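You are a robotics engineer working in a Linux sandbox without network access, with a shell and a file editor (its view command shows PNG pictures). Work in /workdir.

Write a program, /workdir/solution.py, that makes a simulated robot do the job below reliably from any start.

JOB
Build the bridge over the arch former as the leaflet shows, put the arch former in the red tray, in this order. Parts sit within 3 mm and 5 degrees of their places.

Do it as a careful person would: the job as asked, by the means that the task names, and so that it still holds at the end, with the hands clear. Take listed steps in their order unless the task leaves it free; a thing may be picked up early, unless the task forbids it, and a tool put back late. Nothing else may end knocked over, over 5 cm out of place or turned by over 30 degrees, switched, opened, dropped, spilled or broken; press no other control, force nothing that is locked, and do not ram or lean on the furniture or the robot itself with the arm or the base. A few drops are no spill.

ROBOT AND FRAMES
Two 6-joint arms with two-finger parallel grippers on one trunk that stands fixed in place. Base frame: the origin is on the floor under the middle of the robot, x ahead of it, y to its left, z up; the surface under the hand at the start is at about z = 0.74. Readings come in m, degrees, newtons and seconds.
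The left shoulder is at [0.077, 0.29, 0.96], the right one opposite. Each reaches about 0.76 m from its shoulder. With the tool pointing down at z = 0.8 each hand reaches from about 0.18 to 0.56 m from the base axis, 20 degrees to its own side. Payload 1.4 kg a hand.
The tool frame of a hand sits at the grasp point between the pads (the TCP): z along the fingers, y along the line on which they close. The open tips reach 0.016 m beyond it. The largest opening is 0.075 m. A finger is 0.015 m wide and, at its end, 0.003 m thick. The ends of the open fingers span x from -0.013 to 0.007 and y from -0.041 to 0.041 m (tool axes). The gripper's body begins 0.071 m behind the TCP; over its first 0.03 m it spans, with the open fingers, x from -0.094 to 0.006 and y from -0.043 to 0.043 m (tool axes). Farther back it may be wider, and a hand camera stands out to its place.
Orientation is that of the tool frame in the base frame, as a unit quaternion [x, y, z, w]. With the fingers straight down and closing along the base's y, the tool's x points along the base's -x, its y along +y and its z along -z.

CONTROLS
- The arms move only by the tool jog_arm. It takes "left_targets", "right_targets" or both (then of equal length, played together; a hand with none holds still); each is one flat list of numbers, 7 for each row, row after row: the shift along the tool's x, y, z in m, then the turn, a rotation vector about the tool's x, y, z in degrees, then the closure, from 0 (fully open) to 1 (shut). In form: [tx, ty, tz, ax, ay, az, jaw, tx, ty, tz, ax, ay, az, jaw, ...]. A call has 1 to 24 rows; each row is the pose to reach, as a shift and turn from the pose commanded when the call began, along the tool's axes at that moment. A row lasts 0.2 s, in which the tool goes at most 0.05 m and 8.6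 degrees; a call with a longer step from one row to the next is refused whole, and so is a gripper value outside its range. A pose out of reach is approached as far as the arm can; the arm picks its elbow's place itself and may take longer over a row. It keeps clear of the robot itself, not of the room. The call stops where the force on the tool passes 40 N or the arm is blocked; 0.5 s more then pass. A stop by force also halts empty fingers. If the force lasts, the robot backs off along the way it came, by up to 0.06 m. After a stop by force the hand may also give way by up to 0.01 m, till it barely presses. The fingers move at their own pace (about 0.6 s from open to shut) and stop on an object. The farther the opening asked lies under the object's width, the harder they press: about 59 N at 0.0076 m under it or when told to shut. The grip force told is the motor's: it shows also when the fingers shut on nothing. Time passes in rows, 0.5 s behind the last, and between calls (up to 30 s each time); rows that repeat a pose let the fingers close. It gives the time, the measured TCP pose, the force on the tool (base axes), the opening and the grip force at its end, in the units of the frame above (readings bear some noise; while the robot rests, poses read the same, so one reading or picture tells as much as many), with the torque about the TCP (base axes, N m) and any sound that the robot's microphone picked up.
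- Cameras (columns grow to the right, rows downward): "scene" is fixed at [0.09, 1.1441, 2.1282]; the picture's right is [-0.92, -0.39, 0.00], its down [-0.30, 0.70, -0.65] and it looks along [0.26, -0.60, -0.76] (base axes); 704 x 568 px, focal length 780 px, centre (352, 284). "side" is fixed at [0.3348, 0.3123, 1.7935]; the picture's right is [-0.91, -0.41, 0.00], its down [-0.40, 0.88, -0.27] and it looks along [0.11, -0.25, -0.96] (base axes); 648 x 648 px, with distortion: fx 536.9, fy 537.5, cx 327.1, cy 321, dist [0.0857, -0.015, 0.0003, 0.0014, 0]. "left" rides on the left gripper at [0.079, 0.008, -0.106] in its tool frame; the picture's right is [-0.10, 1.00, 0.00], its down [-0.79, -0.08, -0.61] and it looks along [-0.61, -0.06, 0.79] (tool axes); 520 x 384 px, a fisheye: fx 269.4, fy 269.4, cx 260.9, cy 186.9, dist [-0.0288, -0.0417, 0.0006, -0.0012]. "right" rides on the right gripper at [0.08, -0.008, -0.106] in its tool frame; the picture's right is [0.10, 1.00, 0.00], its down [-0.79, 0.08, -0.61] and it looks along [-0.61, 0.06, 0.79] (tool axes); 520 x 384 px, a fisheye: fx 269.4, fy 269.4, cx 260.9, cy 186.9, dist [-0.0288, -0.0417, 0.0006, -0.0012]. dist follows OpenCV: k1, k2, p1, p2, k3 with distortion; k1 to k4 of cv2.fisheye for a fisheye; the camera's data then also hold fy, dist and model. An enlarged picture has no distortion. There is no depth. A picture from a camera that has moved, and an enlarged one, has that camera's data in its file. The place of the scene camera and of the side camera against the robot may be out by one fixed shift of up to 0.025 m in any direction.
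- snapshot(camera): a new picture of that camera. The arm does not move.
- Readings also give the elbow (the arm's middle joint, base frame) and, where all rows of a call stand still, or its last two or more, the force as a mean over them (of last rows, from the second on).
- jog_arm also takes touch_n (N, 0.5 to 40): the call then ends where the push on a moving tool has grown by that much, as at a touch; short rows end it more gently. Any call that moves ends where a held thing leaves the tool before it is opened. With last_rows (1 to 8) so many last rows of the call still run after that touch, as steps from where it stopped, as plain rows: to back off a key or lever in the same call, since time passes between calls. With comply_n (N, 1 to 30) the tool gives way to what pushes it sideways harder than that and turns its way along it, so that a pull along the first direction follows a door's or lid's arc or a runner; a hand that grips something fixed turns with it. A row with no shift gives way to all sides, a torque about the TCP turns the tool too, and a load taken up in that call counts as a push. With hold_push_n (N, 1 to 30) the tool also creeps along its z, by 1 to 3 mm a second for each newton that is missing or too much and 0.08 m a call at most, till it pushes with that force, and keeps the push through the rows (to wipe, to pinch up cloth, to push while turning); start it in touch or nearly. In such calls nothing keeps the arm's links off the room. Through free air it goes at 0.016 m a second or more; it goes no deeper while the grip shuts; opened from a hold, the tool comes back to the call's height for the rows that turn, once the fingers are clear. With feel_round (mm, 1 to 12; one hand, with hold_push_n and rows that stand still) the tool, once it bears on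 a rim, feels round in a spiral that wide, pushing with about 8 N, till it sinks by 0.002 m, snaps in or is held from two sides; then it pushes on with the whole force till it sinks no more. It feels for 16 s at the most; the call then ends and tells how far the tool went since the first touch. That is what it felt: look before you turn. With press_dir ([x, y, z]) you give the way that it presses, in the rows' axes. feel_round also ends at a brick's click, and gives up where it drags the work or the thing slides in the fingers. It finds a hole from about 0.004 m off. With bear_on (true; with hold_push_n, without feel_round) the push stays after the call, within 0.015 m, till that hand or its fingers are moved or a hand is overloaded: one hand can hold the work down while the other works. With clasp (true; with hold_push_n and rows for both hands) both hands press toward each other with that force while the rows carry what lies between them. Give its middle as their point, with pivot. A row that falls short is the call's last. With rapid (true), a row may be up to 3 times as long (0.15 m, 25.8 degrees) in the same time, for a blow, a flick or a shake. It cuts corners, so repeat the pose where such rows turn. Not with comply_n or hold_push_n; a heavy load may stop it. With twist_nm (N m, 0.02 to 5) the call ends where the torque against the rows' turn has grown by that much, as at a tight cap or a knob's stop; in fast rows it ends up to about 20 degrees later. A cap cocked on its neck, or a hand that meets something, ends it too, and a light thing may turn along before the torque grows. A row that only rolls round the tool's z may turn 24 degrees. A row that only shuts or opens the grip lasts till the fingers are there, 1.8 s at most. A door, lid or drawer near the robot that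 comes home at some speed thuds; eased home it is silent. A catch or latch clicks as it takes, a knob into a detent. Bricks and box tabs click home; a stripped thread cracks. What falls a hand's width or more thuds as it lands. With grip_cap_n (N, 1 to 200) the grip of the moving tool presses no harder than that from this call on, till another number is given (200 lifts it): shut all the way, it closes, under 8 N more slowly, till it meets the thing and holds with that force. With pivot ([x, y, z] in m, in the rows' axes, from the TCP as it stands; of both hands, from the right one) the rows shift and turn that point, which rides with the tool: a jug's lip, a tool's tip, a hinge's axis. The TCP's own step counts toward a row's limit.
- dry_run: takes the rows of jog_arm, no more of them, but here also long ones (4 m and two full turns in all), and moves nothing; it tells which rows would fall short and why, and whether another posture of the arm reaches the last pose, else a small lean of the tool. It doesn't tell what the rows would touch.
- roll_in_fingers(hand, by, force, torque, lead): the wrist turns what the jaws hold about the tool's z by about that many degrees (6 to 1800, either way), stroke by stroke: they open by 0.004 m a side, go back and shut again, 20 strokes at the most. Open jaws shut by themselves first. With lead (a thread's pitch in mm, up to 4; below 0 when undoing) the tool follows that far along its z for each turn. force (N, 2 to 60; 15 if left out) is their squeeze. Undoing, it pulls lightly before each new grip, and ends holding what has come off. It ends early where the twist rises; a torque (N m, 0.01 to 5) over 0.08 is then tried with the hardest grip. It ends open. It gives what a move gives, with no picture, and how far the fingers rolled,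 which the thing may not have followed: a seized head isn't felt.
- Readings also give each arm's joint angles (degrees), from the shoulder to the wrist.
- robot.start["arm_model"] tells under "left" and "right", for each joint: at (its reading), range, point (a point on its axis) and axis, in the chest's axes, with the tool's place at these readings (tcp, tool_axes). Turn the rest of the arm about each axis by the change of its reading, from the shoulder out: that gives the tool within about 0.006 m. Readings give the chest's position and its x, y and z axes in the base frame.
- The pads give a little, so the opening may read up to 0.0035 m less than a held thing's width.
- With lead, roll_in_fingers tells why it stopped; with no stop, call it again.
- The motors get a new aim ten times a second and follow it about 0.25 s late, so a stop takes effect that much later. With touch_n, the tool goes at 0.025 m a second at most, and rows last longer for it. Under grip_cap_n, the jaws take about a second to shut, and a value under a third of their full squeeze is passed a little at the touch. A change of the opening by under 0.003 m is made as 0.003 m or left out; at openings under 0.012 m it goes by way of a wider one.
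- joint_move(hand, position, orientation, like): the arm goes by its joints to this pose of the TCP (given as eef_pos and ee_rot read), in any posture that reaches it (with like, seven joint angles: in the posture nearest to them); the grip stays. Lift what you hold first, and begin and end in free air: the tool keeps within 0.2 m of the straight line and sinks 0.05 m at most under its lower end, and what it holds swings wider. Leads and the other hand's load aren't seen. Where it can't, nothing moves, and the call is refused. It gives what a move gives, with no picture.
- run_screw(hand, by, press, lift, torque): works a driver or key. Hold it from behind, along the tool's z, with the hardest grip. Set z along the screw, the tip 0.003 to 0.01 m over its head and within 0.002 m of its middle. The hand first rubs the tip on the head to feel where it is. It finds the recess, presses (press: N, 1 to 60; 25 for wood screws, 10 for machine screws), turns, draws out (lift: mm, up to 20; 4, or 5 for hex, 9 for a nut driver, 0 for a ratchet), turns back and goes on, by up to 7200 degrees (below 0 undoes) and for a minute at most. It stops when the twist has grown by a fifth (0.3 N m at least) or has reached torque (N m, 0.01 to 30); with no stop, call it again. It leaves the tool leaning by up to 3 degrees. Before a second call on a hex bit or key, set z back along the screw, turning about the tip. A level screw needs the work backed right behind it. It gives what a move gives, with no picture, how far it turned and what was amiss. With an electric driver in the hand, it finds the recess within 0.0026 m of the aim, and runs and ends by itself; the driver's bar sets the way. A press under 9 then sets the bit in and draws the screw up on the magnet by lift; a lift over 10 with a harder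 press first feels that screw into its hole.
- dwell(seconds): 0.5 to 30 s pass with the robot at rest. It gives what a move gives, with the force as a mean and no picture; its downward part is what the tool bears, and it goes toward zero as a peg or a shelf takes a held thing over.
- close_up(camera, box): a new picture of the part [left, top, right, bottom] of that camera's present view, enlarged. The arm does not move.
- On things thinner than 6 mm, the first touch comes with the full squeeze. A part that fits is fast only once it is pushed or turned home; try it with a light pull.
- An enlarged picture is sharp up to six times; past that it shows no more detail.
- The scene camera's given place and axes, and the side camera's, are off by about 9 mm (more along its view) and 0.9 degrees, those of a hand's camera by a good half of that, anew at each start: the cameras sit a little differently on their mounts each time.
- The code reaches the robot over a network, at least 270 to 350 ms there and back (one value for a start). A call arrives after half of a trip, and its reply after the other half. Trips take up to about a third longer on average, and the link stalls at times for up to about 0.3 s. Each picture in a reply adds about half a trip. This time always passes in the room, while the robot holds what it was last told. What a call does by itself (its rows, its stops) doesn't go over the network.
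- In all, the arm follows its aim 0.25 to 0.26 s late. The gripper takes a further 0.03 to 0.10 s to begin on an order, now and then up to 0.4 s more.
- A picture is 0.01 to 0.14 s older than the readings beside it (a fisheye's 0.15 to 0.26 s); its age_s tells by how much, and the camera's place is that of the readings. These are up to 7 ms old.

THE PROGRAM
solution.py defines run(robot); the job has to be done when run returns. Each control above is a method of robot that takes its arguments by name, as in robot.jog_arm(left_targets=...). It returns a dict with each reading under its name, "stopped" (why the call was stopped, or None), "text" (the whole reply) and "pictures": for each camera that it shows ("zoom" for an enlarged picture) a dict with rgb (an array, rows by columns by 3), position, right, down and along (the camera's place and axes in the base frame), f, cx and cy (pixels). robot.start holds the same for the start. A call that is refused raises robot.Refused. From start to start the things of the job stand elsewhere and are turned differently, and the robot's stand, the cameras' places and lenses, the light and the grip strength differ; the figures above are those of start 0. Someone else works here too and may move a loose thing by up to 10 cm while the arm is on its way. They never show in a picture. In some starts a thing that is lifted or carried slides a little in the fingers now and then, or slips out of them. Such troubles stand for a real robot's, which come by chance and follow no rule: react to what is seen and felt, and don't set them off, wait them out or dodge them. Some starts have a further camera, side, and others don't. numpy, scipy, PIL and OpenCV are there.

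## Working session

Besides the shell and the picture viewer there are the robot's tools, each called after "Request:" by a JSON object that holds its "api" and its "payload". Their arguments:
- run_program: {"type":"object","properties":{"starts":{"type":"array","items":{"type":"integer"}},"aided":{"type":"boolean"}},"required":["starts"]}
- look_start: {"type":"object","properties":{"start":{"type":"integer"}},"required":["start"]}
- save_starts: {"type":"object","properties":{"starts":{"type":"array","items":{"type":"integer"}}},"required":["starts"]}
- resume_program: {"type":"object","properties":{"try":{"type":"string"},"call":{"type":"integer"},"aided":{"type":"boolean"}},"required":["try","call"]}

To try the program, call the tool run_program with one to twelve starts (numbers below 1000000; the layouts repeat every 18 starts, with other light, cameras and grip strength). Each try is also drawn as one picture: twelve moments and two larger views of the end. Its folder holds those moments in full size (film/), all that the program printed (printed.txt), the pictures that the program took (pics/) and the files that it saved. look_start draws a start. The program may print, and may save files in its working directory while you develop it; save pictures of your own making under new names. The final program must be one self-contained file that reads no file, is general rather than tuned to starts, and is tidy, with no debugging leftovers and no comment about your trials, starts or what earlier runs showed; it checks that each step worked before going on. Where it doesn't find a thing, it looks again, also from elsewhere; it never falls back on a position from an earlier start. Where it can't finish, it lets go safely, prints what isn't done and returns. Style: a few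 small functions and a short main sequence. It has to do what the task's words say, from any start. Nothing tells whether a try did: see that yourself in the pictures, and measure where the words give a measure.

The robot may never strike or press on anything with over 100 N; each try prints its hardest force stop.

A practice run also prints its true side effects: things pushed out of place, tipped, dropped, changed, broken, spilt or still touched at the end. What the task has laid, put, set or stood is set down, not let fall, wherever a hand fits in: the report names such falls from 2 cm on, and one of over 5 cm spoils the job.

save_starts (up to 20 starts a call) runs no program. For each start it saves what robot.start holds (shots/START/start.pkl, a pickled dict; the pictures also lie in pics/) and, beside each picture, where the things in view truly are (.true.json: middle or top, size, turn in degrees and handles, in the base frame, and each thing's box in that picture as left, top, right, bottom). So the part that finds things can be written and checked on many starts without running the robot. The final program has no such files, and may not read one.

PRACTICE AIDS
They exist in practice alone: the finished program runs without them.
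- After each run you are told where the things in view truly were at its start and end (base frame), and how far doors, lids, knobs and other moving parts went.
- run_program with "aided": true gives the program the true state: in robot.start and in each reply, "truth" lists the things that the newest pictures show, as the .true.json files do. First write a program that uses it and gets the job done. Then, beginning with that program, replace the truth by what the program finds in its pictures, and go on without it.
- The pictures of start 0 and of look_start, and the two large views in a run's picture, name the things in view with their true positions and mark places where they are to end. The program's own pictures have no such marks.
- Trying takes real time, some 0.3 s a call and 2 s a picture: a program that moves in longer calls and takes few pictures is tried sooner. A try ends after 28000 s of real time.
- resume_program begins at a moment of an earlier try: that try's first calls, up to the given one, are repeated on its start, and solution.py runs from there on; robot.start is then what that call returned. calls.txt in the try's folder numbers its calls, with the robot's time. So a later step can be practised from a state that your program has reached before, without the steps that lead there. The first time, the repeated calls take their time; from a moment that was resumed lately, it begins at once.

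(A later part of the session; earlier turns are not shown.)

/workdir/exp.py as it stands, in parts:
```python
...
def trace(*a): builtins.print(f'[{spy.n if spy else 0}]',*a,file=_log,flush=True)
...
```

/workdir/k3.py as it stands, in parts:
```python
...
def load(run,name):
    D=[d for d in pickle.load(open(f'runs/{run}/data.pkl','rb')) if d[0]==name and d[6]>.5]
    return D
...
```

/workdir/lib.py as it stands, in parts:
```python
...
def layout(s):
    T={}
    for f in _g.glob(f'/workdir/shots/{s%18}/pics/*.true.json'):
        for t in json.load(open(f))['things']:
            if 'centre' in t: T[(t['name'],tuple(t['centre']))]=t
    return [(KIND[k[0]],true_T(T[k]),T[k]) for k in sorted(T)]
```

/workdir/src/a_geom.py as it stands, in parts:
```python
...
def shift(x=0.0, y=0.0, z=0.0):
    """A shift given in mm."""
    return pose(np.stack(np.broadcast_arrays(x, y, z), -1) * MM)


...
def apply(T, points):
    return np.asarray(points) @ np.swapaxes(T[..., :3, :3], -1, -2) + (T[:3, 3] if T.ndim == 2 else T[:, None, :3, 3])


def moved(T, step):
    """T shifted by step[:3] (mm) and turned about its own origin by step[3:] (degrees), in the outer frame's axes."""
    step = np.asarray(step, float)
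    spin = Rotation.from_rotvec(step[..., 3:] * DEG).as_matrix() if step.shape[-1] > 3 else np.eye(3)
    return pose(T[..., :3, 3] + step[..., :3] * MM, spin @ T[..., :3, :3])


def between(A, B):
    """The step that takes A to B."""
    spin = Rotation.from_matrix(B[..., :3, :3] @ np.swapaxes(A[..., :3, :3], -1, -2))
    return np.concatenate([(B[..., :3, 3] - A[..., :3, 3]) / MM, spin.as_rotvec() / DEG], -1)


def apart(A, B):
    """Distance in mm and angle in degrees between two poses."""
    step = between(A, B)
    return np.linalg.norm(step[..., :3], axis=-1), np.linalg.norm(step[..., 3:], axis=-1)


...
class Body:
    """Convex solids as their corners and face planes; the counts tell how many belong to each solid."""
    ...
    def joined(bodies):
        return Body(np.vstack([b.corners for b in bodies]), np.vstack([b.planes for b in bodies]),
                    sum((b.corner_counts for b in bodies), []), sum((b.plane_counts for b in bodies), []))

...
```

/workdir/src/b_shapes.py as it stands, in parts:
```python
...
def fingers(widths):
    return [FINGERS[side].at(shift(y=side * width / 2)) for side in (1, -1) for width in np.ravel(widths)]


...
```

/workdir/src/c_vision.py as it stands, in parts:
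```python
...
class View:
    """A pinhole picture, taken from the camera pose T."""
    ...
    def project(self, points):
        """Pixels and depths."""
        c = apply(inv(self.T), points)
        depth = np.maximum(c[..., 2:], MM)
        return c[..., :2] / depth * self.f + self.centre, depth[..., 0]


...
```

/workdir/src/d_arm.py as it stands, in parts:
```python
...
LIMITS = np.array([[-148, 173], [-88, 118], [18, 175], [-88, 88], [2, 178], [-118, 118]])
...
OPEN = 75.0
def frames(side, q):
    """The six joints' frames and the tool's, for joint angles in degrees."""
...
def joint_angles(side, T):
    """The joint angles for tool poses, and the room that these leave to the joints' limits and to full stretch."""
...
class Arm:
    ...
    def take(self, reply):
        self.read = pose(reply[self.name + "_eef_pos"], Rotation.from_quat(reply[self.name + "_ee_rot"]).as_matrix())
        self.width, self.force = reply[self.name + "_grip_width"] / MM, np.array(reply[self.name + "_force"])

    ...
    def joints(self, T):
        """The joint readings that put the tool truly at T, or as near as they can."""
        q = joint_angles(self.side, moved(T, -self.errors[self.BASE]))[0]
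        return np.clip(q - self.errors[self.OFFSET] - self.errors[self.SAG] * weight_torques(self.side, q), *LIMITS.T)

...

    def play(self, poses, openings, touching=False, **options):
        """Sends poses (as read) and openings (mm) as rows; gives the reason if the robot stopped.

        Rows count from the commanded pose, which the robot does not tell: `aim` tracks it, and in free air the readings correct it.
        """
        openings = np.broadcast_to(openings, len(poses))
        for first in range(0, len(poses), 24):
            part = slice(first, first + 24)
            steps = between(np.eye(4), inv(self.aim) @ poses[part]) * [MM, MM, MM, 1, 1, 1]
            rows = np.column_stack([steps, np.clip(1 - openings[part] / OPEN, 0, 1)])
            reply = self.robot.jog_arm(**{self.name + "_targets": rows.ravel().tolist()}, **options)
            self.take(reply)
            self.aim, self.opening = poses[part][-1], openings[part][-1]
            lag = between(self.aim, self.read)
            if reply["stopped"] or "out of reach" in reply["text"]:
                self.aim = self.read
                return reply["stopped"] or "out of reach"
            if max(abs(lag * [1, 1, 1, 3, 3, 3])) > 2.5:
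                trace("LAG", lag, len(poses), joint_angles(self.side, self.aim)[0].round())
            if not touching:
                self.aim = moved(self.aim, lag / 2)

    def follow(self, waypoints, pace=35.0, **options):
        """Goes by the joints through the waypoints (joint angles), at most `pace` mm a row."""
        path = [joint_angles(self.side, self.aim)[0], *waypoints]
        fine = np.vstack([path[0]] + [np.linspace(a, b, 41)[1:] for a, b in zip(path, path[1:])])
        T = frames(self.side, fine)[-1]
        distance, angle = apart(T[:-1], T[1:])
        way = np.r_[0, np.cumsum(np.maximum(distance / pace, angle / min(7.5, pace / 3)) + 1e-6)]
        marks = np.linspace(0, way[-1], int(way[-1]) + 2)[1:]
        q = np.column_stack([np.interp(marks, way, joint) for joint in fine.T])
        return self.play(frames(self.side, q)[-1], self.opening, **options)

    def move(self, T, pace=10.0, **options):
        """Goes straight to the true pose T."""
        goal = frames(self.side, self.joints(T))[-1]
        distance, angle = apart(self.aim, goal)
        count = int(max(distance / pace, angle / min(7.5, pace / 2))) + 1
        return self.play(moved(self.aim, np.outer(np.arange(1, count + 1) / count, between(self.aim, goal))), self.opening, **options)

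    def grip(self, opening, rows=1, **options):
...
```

Request:
{"api": "run_program", "payload": {"starts": [2,3,5,7,9,12]}}

```text
start 2: the program ran to its end; ended at 96 s after 78 calls; force stops 0; side effects: none; picture: runs/012_start2/film.png
truly, at the start (base frame, m): abutment block middle [0.3, -0.305, 0.764], turned 152.0 degrees; abutment block middle [0.355, -0.404, 0.764], turned 169.0 degrees; arch stone middle [0.279, 0.135, 0.753], turned 176.0 degrees; arch stone middle [0.629, -0.141, 0.753], turned 4.0 degrees; arch stone middle [0.319, 0.048, 0.753], turned -82.0 degrees; arch stone middle [0.329, 0.216, 0.753], turned 72.0 degrees; arch stone middle [0.608, 0.065, 0.753], turned 80.0 degrees; arch stone middle [0.41, 0.072, 0.753], turned 2.0 degrees; keystone middle [0.485, 0.08, 0.753], turned 4.0 degrees; bridge pier middle [0.276, -0.523, 0.772], turned 144.0 degrees; bridge pier middle [0.373, -0.556, 0.772], turned 94.0 degrees; road deck middle [0.376, -0.218, 0.749], turned -76.0 degrees; model lamp post middle [0.302, -0.637, 0.77], turned -170.0 degrees; arch former middle [0.428, -0.116, 0.786], turned -113.0 degrees; red tray top [0.54, -0.535, 0.744], turned -90.0 degrees; red tray middle [0.54, -0.535, 0.752], turned -90.0 degrees
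truly, at the end (base frame, m): abutment block middle [0.3, -0.305, 0.764], turned 152.0 degrees; abutment block middle [0.355, -0.404, 0.764], turned 169.0 degrees; arch stone middle [0.279, 0.135, 0.753], turned 176.0 degrees; arch stone middle [0.629, -0.141, 0.753], turned 4.0 degrees; arch stone middle [0.319, 0.048, 0.753], turned -82.0 degrees; arch stone middle [0.329, 0.216, 0.753], turned 72.0 degrees; arch stone middle [0.608, 0.065, 0.753], turned 80.0 degrees; arch stone middle [0.41, 0.072, 0.753], turned 2.0 degrees; keystone middle [0.485, 0.08, 0.753], turned 4.0 degrees; bridge pier middle [0.276, -0.523, 0.772], turned 144.0 degrees; bridge pier middle [0.373, -0.556, 0.772], turned 94.0 degrees; road deck middle [0.376, -0.218, 0.749], turned -76.0 degrees; model lamp post middle [0.302, -0.637, 0.77], turned -170.0 degrees; arch former middle [0.428, -0.116, 0.786], turned -113.0 degrees; red tray top [0.54, -0.535, 0.744], turned -90.0 degrees; red tray middle [0.54, -0.535, 0.752], turned -90.0 degrees

start 3: the program ran to its end; ended at 100 s after 75 calls; force stops 0; side effects: none; picture: runs/012_start3/film.png
truly, at the start (base frame, m): abutment block middle [0.355, -0.222, 0.764], turned -150.0 degrees; abutment block middle [0.326, -0.321, 0.764], turned 137.0 degrees; arch stone middle [0.319, 0.341, 0.753], turned 178.0 degrees; arch stone middle [0.395, 0.394, 0.753], turned -20.0 degrees; arch stone middle [0.327, 0.41, 0.753], turned -176.0 degrees; arch stone middle [0.414, 0.47, 0.753], turned -153.0 degrees; arch stone middle [0.35, 0.226, 0.753], turned -120.0 degrees; arch stone middle [0.449, 0.331, 0.753], turned 1.0 degrees; keystone middle [0.581, 0.351, 0.753], turned -142.0 degrees; bridge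 pier middle [0.435, -0.426, 0.772], turned -141.0 degrees; bridge pier middle [0.604, -0.038, 0.772], turned 50.0 degrees; road deck middle [0.367, 0.024, 0.749], turned 101.0 degrees; model lamp post middle [0.48, -0.111, 0.77], turned 53.0 degrees; arch former middle [0.579, 0.176, 0.786], turned -163.0 degrees; red tray top [0.54, -0.285, 0.744], turned -90.0 degrees; red tray middle [0.54, -0.285, 0.752], turned -90.0 degrees
truly, at the end (base frame, m): abutment block middle [0.355, -0.222, 0.764], turned -150.0 degrees; abutment block middle [0.326, -0.321, 0.764], turned 137.0 degrees; arch stone middle [0.319, 0.341, 0.753], turned 178.0 degrees; arch stone middle [0.395, 0.394, 0.753], turned -20.0 degrees; arch stone middle [0.327, 0.41, 0.753], turned -176.0 degrees; arch stone middle [0.414, 0.47, 0.753], turned -153.0 degrees; arch stone middle [0.35, 0.226, 0.753], turned -120.0 degrees; arch stone middle [0.449, 0.331, 0.753], turned 1.0 degrees; keystone middle [0.581, 0.351, 0.753], turned -142.0 degrees; bridge pier middle [0.435, -0.426, 0.772], turned -141.0 degrees; bridge pier middle [0.604, -0.038, 0.772], turned 50.0 degrees; road deck middle [0.367, 0.024, 0.749], turned 101.0 degrees; model lamp post middle [0.48, -0.111, 0.77], turned 53.0 degrees; arch former middle [0.579, 0.176, 0.786], turned -163.0 degrees; red tray top [0.54, -0.285, 0.744], turned -90.0 degrees; red tray middle [0.54, -0.285, 0.752], turned -90.0 degrees

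start 5: the program crashed; ended at 98 s after 78 calls; force stops 0; side effects: none; picture: runs/012_start5/film.png
truly, at the start (base frame, m): abutment block middle [0.422, -0.468, 0.764], turned 63.0 degrees; abutment block middle [0.471, -0.243, 0.764], turned 75.0 degrees; arch stone middle [0.533, 0.367, 0.753], turned -164.0 degrees; arch stone middle [0.4, 0.419, 0.753], turned -8.0 degrees; arch stone middle [0.616, 0.326, 0.753], turned 81.0 degrees; arch stone middle [0.472, 0.179, 0.753], turned 16.0 degrees; arch stone middle [0.462, 0.016, 0.753], turned -3.0 degrees; arch stone middle [0.492, 0.253, 0.753], turned -128.0 degrees; keystone middle [0.632, 0.261, 0.753], turned 64.0 degrees; bridge pier middle [0.494, -0.165, 0.772], turned -155.0 degrees; bridge pier middle [0.452, -0.382, 0.772], turned -173.0 degrees; road deck middle [0.394, -0.009, 0.749], turned -86.0 degrees; model lamp post middle [0.456, -0.089, 0.77], turned 35.0 degrees; arch former middle [0.675, -0.164, 0.784], turned -168.0 degrees; red tray top [0.64, -0.335, 0.744], turned -90.0 degrees; red tray middle [0.64, -0.335, 0.752], turned -90.0 degrees
truly, at the end (base frame, m): abutment block middle [0.422, -0.468, 0.764], turned 63.0 degrees; abutment block middle [0.471, -0.243, 0.764], turned 75.0 degrees; arch stone middle [0.533, 0.367, 0.753], turned -164.0 degrees; arch stone middle [0.4, 0.419, 0.753], turned -8.0 degrees; arch stone middle [0.616, 0.326, 0.753], turned 81.0 degrees; arch stone middle [0.472, 0.179, 0.753], turned 16.0 degrees; arch stone middle [0.462, 0.016, 0.753], turned -3.0 degrees; arch stone middle [0.492, 0.253, 0.753], turned -128.0 degrees; keystone middle [0.632, 0.261, 0.753], turned 64.0 degrees; bridge pier middle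 [0.494, -0.165, 0.772], turned -155.0 degrees; bridge pier middle [0.452, -0.382, 0.772], turned -173.0 degrees; road deck middle [0.394, -0.009, 0.749], turned -86.0 degrees; model lamp post middle [0.456, -0.089, 0.77], turned 35.0 degrees; arch former middle [0.675, -0.164, 0.784], turned -168.0 degrees; red tray top [0.64, -0.335, 0.744], turned -90.0 degrees; red tray middle [0.64, -0.335, 0.752], turned -90.0 degrees
Traceback (most recent call last):
  File "solution.py", line 16, in run
    t=apply(P,np.array([dx,dy*a.side,-16])*MM);shot(a,t,viewpoint(a,t,lean),'survey')
                                               ~~~~^^^^^^^^^^^^^^^^^^^^^^^^^^^^^^^^^^
  File "solution.py", line 10, in shot
    travel(cell,a,T);trace(tag,a.name,'room',a.room(T),between(T,a.tool))
    ~~~~~~^^^^^^^^^^
  File "/workdir/src/h_hands.py", line 29, in travel
    raise Trouble(f"the {arm.name} arm was stopped on its way: {stopped}")
exp.Trouble: the right arm was stopped on its way: stopped in row 4 (right hand): the arm was blocked; the commanded pose is now the measured one

start 7: the program ran to its end; ended at 104 s after 79 calls; force stops 0; side effects: none; picture: runs/012_start7/film.png
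truly, at the start (base frame, m): abutment block middle [0.419, -0.24, 0.764], turned -28.0 degrees; abutment block middle [0.442, -0.428, 0.764], turned -101.0 degrees; arch stone middle [0.472, 0.078, 0.753], turned -134.0 degrees; arch stone middle [0.56, 0.332, 0.753], turned 8.0 degrees; arch stone middle [0.476, 0.281, 0.753], turned -178.0 degrees; arch stone middle [0.398, 0.254, 0.753], turned -20.0 degrees; arch stone middle [0.395, 0.506, 0.753], turned 45.0 degrees; arch stone middle [0.501, 0.5, 0.753], turned -61.0 degrees; keystone middle [0.486, 0.354, 0.753], turned 121.0 degrees; bridge pier middle [0.476, -0.057, 0.772], turned 58.0 degrees; bridge pier middle [0.366, -0.32, 0.772], turned -164.0 degrees; road deck middle [0.396, 0.059, 0.749], turned -88.0 degrees; model lamp post middle [0.357, -0.132, 0.77], turned 30.0 degrees; arch former middle [0.689, -0.116, 0.784], turned 88.0 degrees; red tray top [0.599, -0.341, 0.744], turned 10.0 degrees; red tray middle [0.599, -0.341, 0.752], turned 10.0 degrees
truly, at the end (base frame, m): abutment block middle [0.419, -0.24, 0.764], turned -28.0 degrees; abutment block middle [0.442, -0.428, 0.764], turned -101.0 degrees; arch stone middle [0.472, 0.078, 0.753], turned -134.0 degrees; arch stone middle [0.56, 0.332, 0.753], turned 8.0 degrees; arch stone middle [0.476, 0.281, 0.753], turned -178.0 degrees; arch stone middle [0.398, 0.254, 0.753], turned -20.0 degrees; arch stone middle [0.395, 0.506, 0.753], turned 45.0 degrees; arch stone middle [0.501, 0.5, 0.753], turned -61.0 degrees; keystone middle [0.486, 0.354, 0.753], turned 121.0 degrees; bridge pier middle [0.476, -0.057, 0.772], turned 58.0 degrees; bridge pier middle [0.366, -0.32, 0.772], turned -164.0 degrees; road deck middle [0.396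, 0.059, 0.749], turned -88.0 degrees; model lamp post middle [0.357, -0.132, 0.77], turned 30.0 degrees; arch former middle [0.689, -0.116, 0.784], turned 88.0 degrees; red tray top [0.599, -0.341, 0.744], turned 10.0 degrees; red tray middle [0.599, -0.341, 0.752], turned 10.0 degrees

start 9: the program ran to its end; ended at 97 s after 71 calls; force stops 0; side effects: none; picture: runs/012_start9/film.png
truly, at the start (base frame, m): abutment block middle [0.303, -0.242, 0.764], turned -97.0 degrees; abutment block middle [0.233, -0.34, 0.764], turned 91.0 degrees; arch stone middle [0.336, 0.262, 0.753], turned 43.0 degrees; arch stone middle [0.242, 0.194, 0.753], turned 124.0 degrees; arch stone middle [0.367, 0.349, 0.753], turned -161.0 degrees; arch stone middle [0.309, 0.143, 0.753], turned -103.0 degrees; arch stone middle [0.533, 0.435, 0.753], turned -112.0 degrees; arch stone middle [0.434, 0.467, 0.753], turned 76.0 degrees; keystone middle [0.525, 0.272, 0.753], turned 0.0 degrees; bridge pier middle [0.32, -0.446, 0.772], turned 53.0 degrees; bridge pier middle [0.364, -0.321, 0.772], turned -45.0 degrees; road deck middle [0.291, -0.043, 0.749], turned -66.0 degrees; model lamp post middle [0.331, -0.375, 0.77], turned -164.0 degrees; arch former middle [0.53, 0.099, 0.786], turned 41.0 degrees; red tray top [0.49, -0.335, 0.744], turned -90.0 degrees; red tray middle [0.49, -0.335, 0.752], turned -90.0 degrees
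truly, at the end (base frame, m): abutment block middle [0.303, -0.242, 0.764], turned -97.0 degrees; abutment block middle [0.233, -0.34, 0.764], turned 91.0 degrees; arch stone middle [0.336, 0.262, 0.753], turned 43.0 degrees; arch stone middle [0.242, 0.194, 0.753], turned 124.0 degrees; arch stone middle [0.367, 0.349, 0.753], turned -161.0 degrees; arch stone middle [0.309, 0.143, 0.753], turned -103.0 degrees; arch stone middle [0.533, 0.435, 0.753], turned -112.0 degrees; arch stone middle [0.434, 0.467, 0.753], turned 76.0 degrees; keystone middle [0.525, 0.272, 0.753], turned 0.0 degrees; bridge pier middle [0.32, -0.446, 0.772], turned 53.0 degrees; bridge pier middle [0.364, -0.321, 0.772], turned -45.0 degrees; road deck middle [0.291, -0.043, 0.749], turned -66.0 degrees; model lamp post middle [0.331, -0.375, 0.77], turned -164.0 degrees; arch former middle [0.53, 0.099, 0.786], turned 41.0 degrees; red tray top [0.49, -0.335, 0.744], turned -90.0 degrees; red tray middle [0.49, -0.335, 0.752], turned -90.0 degrees

start 12: the program ran to its end; ended at 102 s after 74 calls; force stops 0; side effects: none; picture: runs/012_start12/film.png
truly, at the start (base frame, m): abutment block middle [0.32, -0.486, 0.764], turned 118.0 degrees; abutment block middle [0.314, -0.297, 0.764], turned 72.0 degrees; arch stone middle [0.401, 0.238, 0.753], turned -146.0 degrees; arch stone middle [0.62, 0.328, 0.753], turned 163.0 degrees; arch stone middle [0.371, 0.127, 0.753], turned 154.0 degrees; arch stone middle [0.378, -0.027, 0.753], turned -30.0 degrees; arch stone middle [0.408, 0.317, 0.753], turned -130.0 degrees; arch stone middle [0.574, 0.226, 0.753], turned 136.0 degrees; keystone middle [0.295, 0.363, 0.753], turned 37.0 degrees; bridge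 pier middle [0.408, -0.139, 0.772], turned 63.0 degrees; bridge pier middle [0.282, -0.188, 0.772], turned -32.0 degrees; road deck middle [0.298, 0.013, 0.749], turned -89.0 degrees; model lamp post middle [0.404, -0.193, 0.77], turned 110.0 degrees; arch former middle [0.567, -0.109, 0.786], turned -164.0 degrees; red tray top [0.502, -0.374, 0.744], turned 120.0 degrees; red tray middle [0.502, -0.374, 0.752], turned 120.0 degrees
truly, at the end (base frame, m): abutment block middle [0.32, -0.486, 0.764], turned 118.0 degrees; abutment block middle [0.314, -0.297, 0.764], turned 72.0 degrees; arch stone middle [0.401, 0.238, 0.753], turned -146.0 degrees; arch stone middle [0.62, 0.328, 0.753], turned 163.0 degrees; arch stone middle [0.371, 0.127, 0.753], turned 154.0 degrees; arch stone middle [0.378, -0.027, 0.753], turned -30.0 degrees; arch stone middle [0.408, 0.317, 0.753], turned -130.0 degrees; arch stone middle [0.574, 0.226, 0.753], turned 136.0 degrees; keystone middle [0.295, 0.363, 0.753], turned 37.0 degrees; bridge pier middle [0.408, -0.139, 0.772], turned 63.0 degrees; bridge pier middle [0.282, -0.188, 0.772], turned -32.0 degrees; road deck middle [0.298, 0.013, 0.749], turned -89.0 degrees; model lamp post middle [0.404, -0.193, 0.77], turned 110.0 degrees; arch former middle [0.567, -0.109, 0.786], turned -164.0 degrees; red tray top [0.502, -0.374, 0.744], turned 120.0 degrees; red tray middle [0.502, -0.374, 0.752], turned 120.0 degrees
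```

```bash
cd /workdir; for s in 5 7 2; do echo == $s; grep 'LAG\|restless\|STOP\|survey' runs/012_start$s/log.txt | cut -c1-170; done
```

```text
== 5
[14] restless [ 0.31 -0.6   0.   -0.11 -0.   -0.07]
[17] restless [-0.75 -1.44 -1.08 -0.18 -0.05 -0.  ]
[20] restless [ 0.4   0.59  0.23 -0.08 -0.17  0.02]
[23] restless [ 0.65  0.07 -0.7   0.05  0.    0.17]
[24] restless [-0.55  0.53 -0.6   0.1   0.12 -0.18]
[25] restless [ 0.13  0.19 -0.31  0.11  0.03 -0.15]
[33] LAG [-2.8   0.    0.8   0.38  0.52  0.63] 15 [38. 51. 40. 77. 99. 37.]
[34] restless [ 0.37  0.36  0.43 -0.19 -0.34 -0.23]
[37] restless [ 0.05 -0.26  0.57  0.02  0.02  0.08]
[40] restless [ 0.78 -0.05 -0.08  0.07 -0.15  0.11]
[43] restless [ 0.35 -0.12 -0.08  0.05  0.09  0.14]
[46] restless [-0.39 -0.62 -0.32 -0.08  0.04 -0.02]
[50] restless [-1.39 -0.18 -0.64  0.13  0.25 -0.03]
[51] restless [-0.19  0.52 -0.85  0.13  0.15 -0.02]
[53] survey left room 8.035080047550252 [-2.31  1.52  1.27  0.55  0.28  0.03]
[54] restless [-0.26  0.5  -0.87 -0.05  0.05  0.11]
[56] survey left room 6.654329968252057 [-0.38  0.39 -0.98 -0.11  0.22  0.19]
[57] restless [ 0.75  0.01  0.96 -0.12 -0.15  0.08]
[59] survey left room 20.31469633097599 [-0.32  0.61 -0.03  0.3   0.19  0.07]
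[60] restless [-0.16  0.32 -0.8  -0.12  0.11  0.09]
[62] survey left room 12.535147353396994 [ 0.29 -0.24  0.96 -0.07 -0.16  0.16]
[63] restless [ 0.12  0.09 -0.67 -0.01  0.01  0.07]
[67] restless [ 0.05  0.45 -0.24  0.02 -0.09  0.1 ]
[69] survey right room 0.5363309340956874 [ 0.68  0.49  2.31 -0.18 -0.4  -0.04]
[71] LAG [-4.99 -1.91 -1.8  -0.19  1.31 -0.31] 4 [20. 67. 18. 88. 97. 22.]
[71] survey right room -22.053626647294777 [-30.6  -10.95 -28.34  -1.2    4.3   -0.28]
[72] restless [ 0.78  0.3  -1.98  0.02  0.05  0.01]
[74] LAG [ 1.48 -0.06 -3.5  -0.02  0.16 -0.12] 8 [-9. 62. 23. 85. 90. -6.]
[74] survey right room 1.2356610053153645 [ 1.53 -0.04 -3.58 -0.    0.15 -0.12]
[75] restless [-0.32 -0.29  2.02  0.01 -0.08 -0.03]
[76] restless [-0.76  0.1  -1.5   0.02  0.3  -0.02]
[78] STOP ['time_s: 97.9', "right joints allow a turn about the tool's z of: [130.0, -110.0]", 'stops so far: 1', 'stopped in row 4 (right hand): the arm was blocked; the
== 7
[12] LAG [ 2.2  -0.8   3.3  -0.44 -0.06 -0.17] 15 [38. 51. 40. 77. 99. 37.]
[15] restless [ 1.16  0.81 -0.57 -0.02  0.02  0.04]
[18] restless [ 0.87 -0.19  0.02 -0.   -0.08  0.03]
[21] restless [ 1.35 -0.1   0.75 -0.14 -0.14 -0.06]
[24] restless [ 0.1   0.66 -0.61  0.05  0.05  0.12]
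[33] restless [-0.48  1.22 -0.36  0.04 -0.11  0.09]
[36] restless [ 0.22  1.01  0.88  0.07 -0.1   0.  ]
[39] restless [ 0.14  0.79  0.29 -0.09 -0.02  0.08]
[42] restless [-0.17 -0.14 -0.59 -0.12  0.03 -0.09]
[45] restless [ 0.8  -0.38  0.46 -0.01 -0.17  0.02]
[49] restless [ 0.11 -0.38 -1.23 -0.01  0.06 -0.11]
[51] survey left room 13.811234414486478 [ 1.69  0.06  0.07  0.01 -0.01  0.21]
[52] restless [-0.36  0.68 -0.93  0.13  0.08 -0.02]
[54] LAG [-2.56 -0.08  1.06 -0.21  0.04 -0.09] 4 [15. 48. 47. 67. 93. 16.]
[54] survey left room 18.086766490719455 [-2.56 -0.07  1.11 -0.21  0.05 -0.07]
[55] restless [ 0.68  0.07 -0.35 -0.05 -0.06 -0.04]
[57] survey left room 17.914226989668947 [-0.39  0.48  1.02  0.16  0.24  0.09]
[58] restless [ 0.35  0.85 -0.2  -0.05  0.02  0.19]
[60] survey left room 13.735121358596132 [ 1.53 -1.35  0.56 -0.16 -0.1  -0.02]
[61] restless [-0.11 -0.19 -0.75 -0.02 -0.02  0.09]
[64] LAG [-0.17 -0.03  2.83  0.47 -0.35  0.01] 13 [41. 45. 32. 88. 98. 35.]
[65] restless [-0.32  0.4   0.05 -0.05 -0.06  0.1 ]
[67] survey right room 1.2639844273677738 [ 0.51 -1.25  0.83 -0.    0.25 -0.15]
[68] restless [-0.23  0.12 -0.41 -0.21 -0.02 -0.01]
[70] LAG [ 3.43  3.47 -1.83  0.51 -0.87 -0.26] 4 [26. 65. 18. 87. 97. 30.]
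[70] survey right room -19.914377531255127 [-22.64  -9.08 -28.09  -1.33   2.96  -0.26]
[71] restless [ 1.47  0.73  1.96  0.15 -0.49  0.04]
[73] survey right room 18.439477565631407 [-1.99 -2.21  2.41 -0.55  0.62 -0.23]
[74] restless [-0.33 -1.03  0.5  -0.09 -0.06 -0.09]
[75] restless [-0.32  0.22 -0.45 -0.01  0.08  0.02]
[77] LAG [-0.41 -1.25  3.01  0.1   0.08 -0.03] 4 [-4. 27. 77. 75. 90.  0.]
[77] survey right room 11.80240551452809 [-0.41 -1.24  3.02  0.1   0.08 -0.03]
== 2
[12] restless [-0.4  -0.78  0.67 -0.26  0.03 -0.11]
[15] restless [ 0.71 -0.43  0.9  -0.21 -0.11  0.17]
[18] restless [ 0.09 -0.34 -0.25 -0.15 -0.17 -0.01]
[20] LAG [ 1.18 -2.23  1.54 -1.56 -0.08  0.93] 9 [ 78.  72.  18.  88. 132.  93.]
[21] restless [ 0.23 -0.64 -0.04 -0.15 -0.04 -0.02]
[24] restless [-0.04  0.98 -0.57  0.03  0.09  0.02]
[26] LAG [ 1.8  -1.    4.78  0.55  0.19  0.03] 19 [-23.  12.  87.  85.  90. -24.]
[33] restless [ 0.45  0.3  -0.03  0.14 -0.06  0.11]
[36] restless [ 0.21 -0.   -0.57  0.05 -0.05 -0.05]
[39] restless [ 0.49  0.65 -0.31  0.11 -0.11  0.05]
[42] restless [ 0.37  0.22 -0.44  0.09 -0.01  0.06]
[45] restless [ 0.76 -0.04 -0.25  0.02 -0.03 -0.05]
[48] LAG [-3.05  0.91 -0.63  0.26  0.6  -0.19] 15 [42. 57. 18. 88. 98. 30.]
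[49] restless [ 0.29 -1.23  1.06 -0.42 -0.26 -0.08]
[51] survey left room -18.366992732035584 [ 36.2  -43.6  -18.63 -10.12  -8.87  -0.28]
[52] restless [-0.33 -0.08  0.19 -0.19 -0.07  0.06]
[54] survey left room -44.40209990538074 [-27.8   23.81 -33.2   -0.01   0.25   0.03]
[55] restless [-0.33  0.3  -1.13  0.    0.02  0.01]
[57] LAG [ 3.1  -1.44 -0.58  0.26 -0.77  0.1 ] 7 [17. 29. 78. 62. 94. 15.]
[57] survey left room 24.907677623104505 [ 3.19 -1.52 -0.38  0.23 -0.79  0.13]
[58] restless [-1.37  0.05 -1.94 -0.14  0.41  0.17]
[59] restless [-1.64  0.86  0.17  0.16  0.41  0.01]
[61] survey left room 14.204748343843775 [ 0.31  2.21  0.43  0.34  0.29 -0.18]
[62] restless [-0.76 -0.38 -0.06 -0.13 -0.01  0.08]
[66] restless [ 0.18  0.17  0.24  0.14 -0.02  0.13]
[68] survey right room 20.8457263303101 [ 1.9  -0.4   1.29 -0.38 -0.27 -0.01]
[70] LAG [-1.87 -3.8  -0.05 -0.16  0.48  0.05] 4 [-2. 20. 91. 53. 92. -5.]
[70] survey right room 34.28678104349957 [-1.85 -3.73 -0.02 -0.14  0.45  0.05]
[72] survey right room 17.879447931150764 [ 1.49  0.71 -0.74  0.2  -0.21 -0.02]
[73] restless [-0.07 -0.77 -0.04 -0.04  0.02 -0.02]
[75] LAG [-0.07  2.09 -3.15  0.33 -0.18 -0.37] 4 [-43.  31.  74.  74.  92. -45.]
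[75] survey right room 12.793771883547294 [-0.04  2.11 -3.07  0.33 -0.17 -0.38]
[76] restless [-0.61  0.43 -0.77  0.26  0.06  0.03]
```

View /workdir/runs/012_start7/sheet0.png

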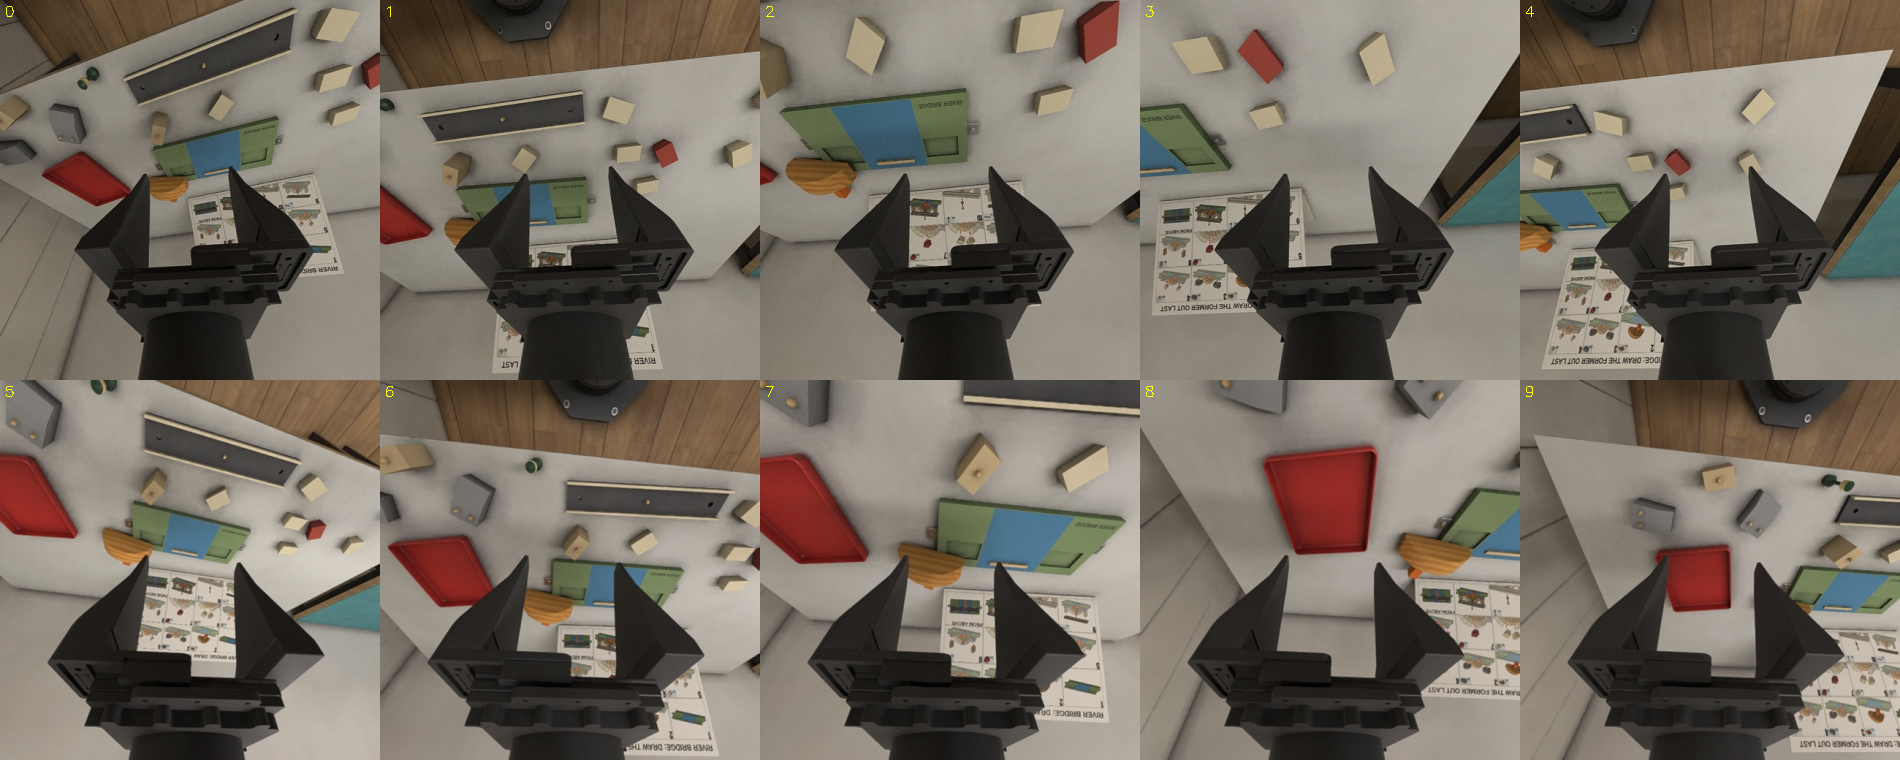

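```bash
cd /workdir; python3 - <<'EOF'
p='/workdir/src/d_arm.py';s=open(p).read()
s=s[:s.index("    def play(")]+'''    def play(self, poses, openings, touching=False, **options):
        """Sends poses (as read) and openings (mm) as rows; gives the reason if the robot stopped.

        Rows count from the commanded pose, which the robot does not tell: `aim` tracks it, and in free air the readings correct it.
        """
        openings = np.broadcast_to(openings, len(poses))
        for first in range(0, len(poses), 24):
            part = slice(first, first + 24)
            steps = between(np.eye(4), inv(self.aim) @ poses[part]) * [MM, MM, MM, 1, 1, 1]
            rows = np.column_stack([steps, np.clip(1 - openings[part] / OPEN, 0, 1)])
            reply = self.robot.jog_arm(**{self.name + "_targets": rows.ravel().tolist()}, **options)
            self.take(reply)
            self.aim, self.opening = poses[part][-1], openings[part][-1]
            if reply["stopped"] or "out of reach" in reply["text"]:
                self.aim = self.read
                return reply["stopped"] or "out of reach"
        lag = between(self.aim, self.read)
        if not touching:
            if max(abs(lag * [1, 1, 1, 3, 3, 3])) > 2:
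                trace("LAG", lag, len(poses), joint_angles(self.side, self.aim)[0].round())
            self.aim = moved(self.aim, lag / 2)

    def follow(self, waypoints, pace=44.0, **options):
        """Goes by the joints through the waypoints (joint angles), at most `pace` mm a row, and eases in and out."""
        path = [joint_angles(self.side, self.aim)[0], *waypoints]
        fine = np.vstack([path[0]] + [np.linspace(a, b, 41)[1:] for a, b in zip(path, path[1:])])
        T = frames(self.side, fine)[-1]
        distance, angle = apart(T[:-1], T[1:])
        rows = np.max([distance / pace, angle / min(7.5, pace / 2), abs(np.diff(fine, axis=0)).max(1) / min(8, pace)], 0)
        way = np.r_[0, np.cumsum(rows + 1e-6)]
        speed = np.minimum(np.arange(1, way[-1] + 4.5), np.arange(1, way[-1] + 4.5)[::-1] * 0.75 - 0.75).clip(0, 3)
        marks = np.cumsum(speed) / speed.sum() * way[-1]
        q = np.column_stack([np.interp(marks, way, joint) for joint in fine.T])
        return self.play(frames(self.side, q)[-1], self.opening, **options)

    def move(self, T, pace=10.0, **options):
        """Goes straight to the true pose T."""
        line = moved(self.aim, np.outer(np.arange(1, 7) / 6, between(self.aim, frames(self.side, self.joints(T))[-1])))
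        return self.follow(joint_angles(self.side, line)[0].clip(*LIMITS.T), pace, **options)

    def grip(self, opening, rows=1, **options):
        return self.play(np.repeat(self.aim[None], rows, 0), np.linspace(self.opening, opening, rows + 1)[1:], **options)
'''
open(p,'w').write(s)
EOF
python3 - <<'EOF'
import numpy as np
for L in(0.01,.5,1,2,2.49,3.4,3.6,5,10.49,20.4):
    sp=np.minimum(np.arange(1,L+4.5),np.arange(1,L+4.5)[::-1]*.75-.75).clip(0,3);print(L,(sp/sp.sum()*L).round(2))
EOF
cat > t3.py <<'EOF'
from v0 import *
def views(run):
    for tag,name,pic,T,tool,w,camread,read in pickle.load(open(f'runs/{run}/data.pkl','rb')):
        yield tag,name,View(pic,T),[b.at(tool) for b in fingers(w)+[PALM]]
if __name__=='__main__':
  ims=[]
  for s in(2,3,7,9,12):
    for i,(tag,name,v,bl) in enumerate(views(f'012_start{s}')):
        if i not in(1,9):continue
        im=cv2.GaussianBlur(v.image,(0,0),1.2)+2
        ok=im[:250][(im[:250].max(2)/im[:250].min(2)<1.25)&(im[:250].mean(2)>80)];tb=np.median(ok,0);print(s,name,v.f,tb)
        n=np.log(im/tb)[:300]
        ims.append(np.clip(np.dstack([128+(n[...,0]-n[...,1])*700,200+n[...,1]*200,128+(n[...,2]-n[...,1])*700]),0,255).astype('u1'))
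  cv2.imwrite('/tmp/s.png',np.vstack([np.hstack(ims[i:i+3]) for i in(0,3,6)])[...,::-1])
EOF
python3 t3.py
```

```text
0.01 [0. 0. 0. 0.]
0.5 [0.15 0.23 0.12 0.  ]
1 [0.19 0.38 0.29 0.14 0.  ]
2 [0.27 0.53 0.6  0.4  0.2  0.  ]
2.49 [0.33 0.66 0.75 0.5  0.25 0.  ]
3.4 [0.32 0.65 0.97 0.73 0.49 0.24 0.  ]
3.6 [0.27 0.53 0.8  0.8  0.6  0.4  0.2  0.  ]
5 [0.3  0.61 0.91 0.91 0.91 0.68 0.45 0.23 0.  ]
10.49 [0.33 0.67 1.   1.   1.   1.   1.   1.   1.   1.   0.75 0.5  0.25 0.  ]
20.4 [0.33 0.66 1.   1.   1.   1.   1.   1.   1.   1.   1.   1.   1.   1.
 1.   1.   1.   1.   1.   1.   0.75 0.5  0.25 0.  ]
2 left 224.0 [196.09 206.07 199.44]
2 right 224.0 [144.49 145.68 136.73]
3 left 224.0 [207.4  199.91 184.27]
3 right 224.0 [174.58 160.88 144.68]
7 left 224.0 [151.23 145.99 135.17]
7 right 224.0 [144.45 137.71 128.08]
9 left 224.0 [137.91 138.77 131.09]
9 right 224.0 [120.06 126.6  123.61]
12 left 224.0 [137.8  124.67 112.39]
12 right 224.0 [114.87 113.59 106.69]
```

View /tmp/s.png

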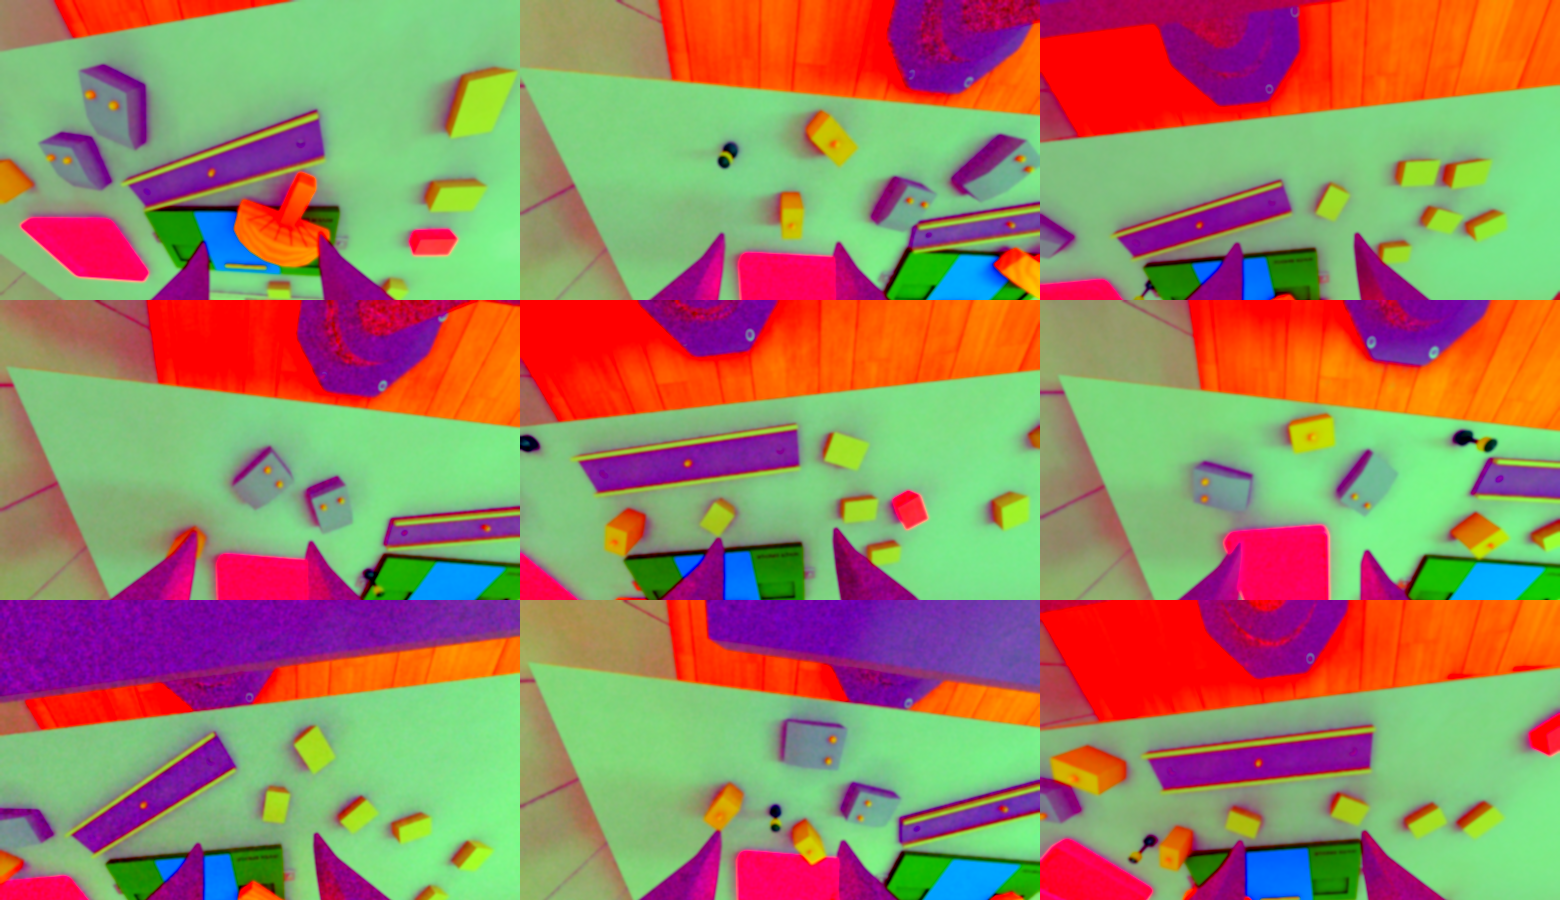

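```bash
cd /workdir; cat > t4.py <<'EOF'
from t3 import *
import collections
def sil(v,solids):
    m=np.zeros(v.image.shape[:2],'u1')
    for c in solids:
        px,d=v.project(c)
        if d.min()>.01:cv2.fillConvexPoly(m,cv2.convexHull(px.round().astype('i4')),1)
    return m
S=collections.defaultdict(list)
for s in(2,3,7,9,12):
    P=shift(*PL[s],756)
    for i,(tag,name,v,bl) in enumerate(views(f'012_start{s}')):
        im=cv2.GaussianBlur(v.image,(0,0),1.)+2
        ok=im[:250][(im[:250].max(2)/im[:250].min(2)<1.25)&(im[:250].mean(2)>80)];tb=np.median(ok,0)
        n=np.log(im/tb);F=np.dstack([n[...,1],n[...,0]-n[...,1],n[...,2]-n[...,1]])
        B=Body.joined(bl);hid=cv2.dilate(sil(v,np.split(B.corners,B.first_corner[1:])),np.ones((9,9)))
        allm=hid.copy()
        for k,T,_ in layout(s)+[('plate',P,0)]:
            sh=SHAPES[k];px=v.project(apply(T,sh.middle))[0]
            allm|=cv2.dilate(sil(v,[apply(T,c) for _,c in sh.solids]),np.ones((15,15)))
            if not(20<px[0]<500 and 20<px[1]<260):continue
            f=Fit(sh,moved(T,[3,0,0]),v,(5,5,1,.5,.5,3),bl)
            if f.score<.55:continue
            m=sil(v,[apply(f.T,c) for col,c in sh.solids if col==sh.solids[0][0]])&(1-sil(v,[apply(f.T,c) for col,c in sh.solids if col!=sh.solids[0][0]]))
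            m=cv2.erode(m,np.ones((4,4)))&(1-hid)
            if m.sum()>10:S[k].append(np.percentile(F[m>0],[10,50,90],axis=0))
        tm=sil(v,[apply(P,box((-280,100),(-500,500),[-16])*MM)])&(1-allm)
        if tm.sum()>500:S['table'].append(np.percentile(F[tm>0],[1,50,99],axis=0))
for k,a in S.items():
    a=np.array(a);print(f'{k:9}{len(a):4}',*[f'{n}[{np.percentile(a[:,0,i],3):.2f} {np.median(a[:,1,i]):.2f} {np.percentile(a[:,2,i],97):.2f}]' for i,n in enumerate(('g','warm','blue'))])
EOF
python3 t4.py
```

```text
former     12 g[-1.06 -0.47 -0.01] warm[0.26 0.34 0.66] blue[-0.97 -0.61 -0.44]
stone      64 g[-0.74 0.09 0.27] warm[0.03 0.05 0.08] blue[-0.19 -0.13 -0.10]
keystone   11 g[-1.54 -0.89 -0.66] warm[0.56 0.71 0.79] blue[-0.16 -0.10 -0.06]
deck       18 g[-1.09 -0.84 -0.39] warm[-0.03 -0.01 0.02] blue[-0.00 0.04 0.07]
plate      19 g[-0.86 -0.32 -0.09] warm[-0.49 -0.15 0.38] blue[-0.63 -0.29 0.27]
table      46 g[-1.69 0.02 0.27] warm[-0.15 -0.00 1.35] blue[-0.49 0.00 0.05]
abutment   18 g[-1.10 -0.28 -0.10] warm[-0.03 -0.02 0.02] blue[-0.04 0.01 0.04]
tray       10 g[-1.70 -1.26 -1.05] warm[0.88 1.13 1.31] blue[-0.11 -0.06 -0.02]
pier       21 g[-0.87 -0.28 0.07] warm[0.08 0.11 0.17] blue[-0.29 -0.22 -0.16]
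lamp        9 g[-1.55 -1.00 -0.39] warm[-0.35 -0.22 -0.06] blue[-0.29 -0.14 -0.06]
```

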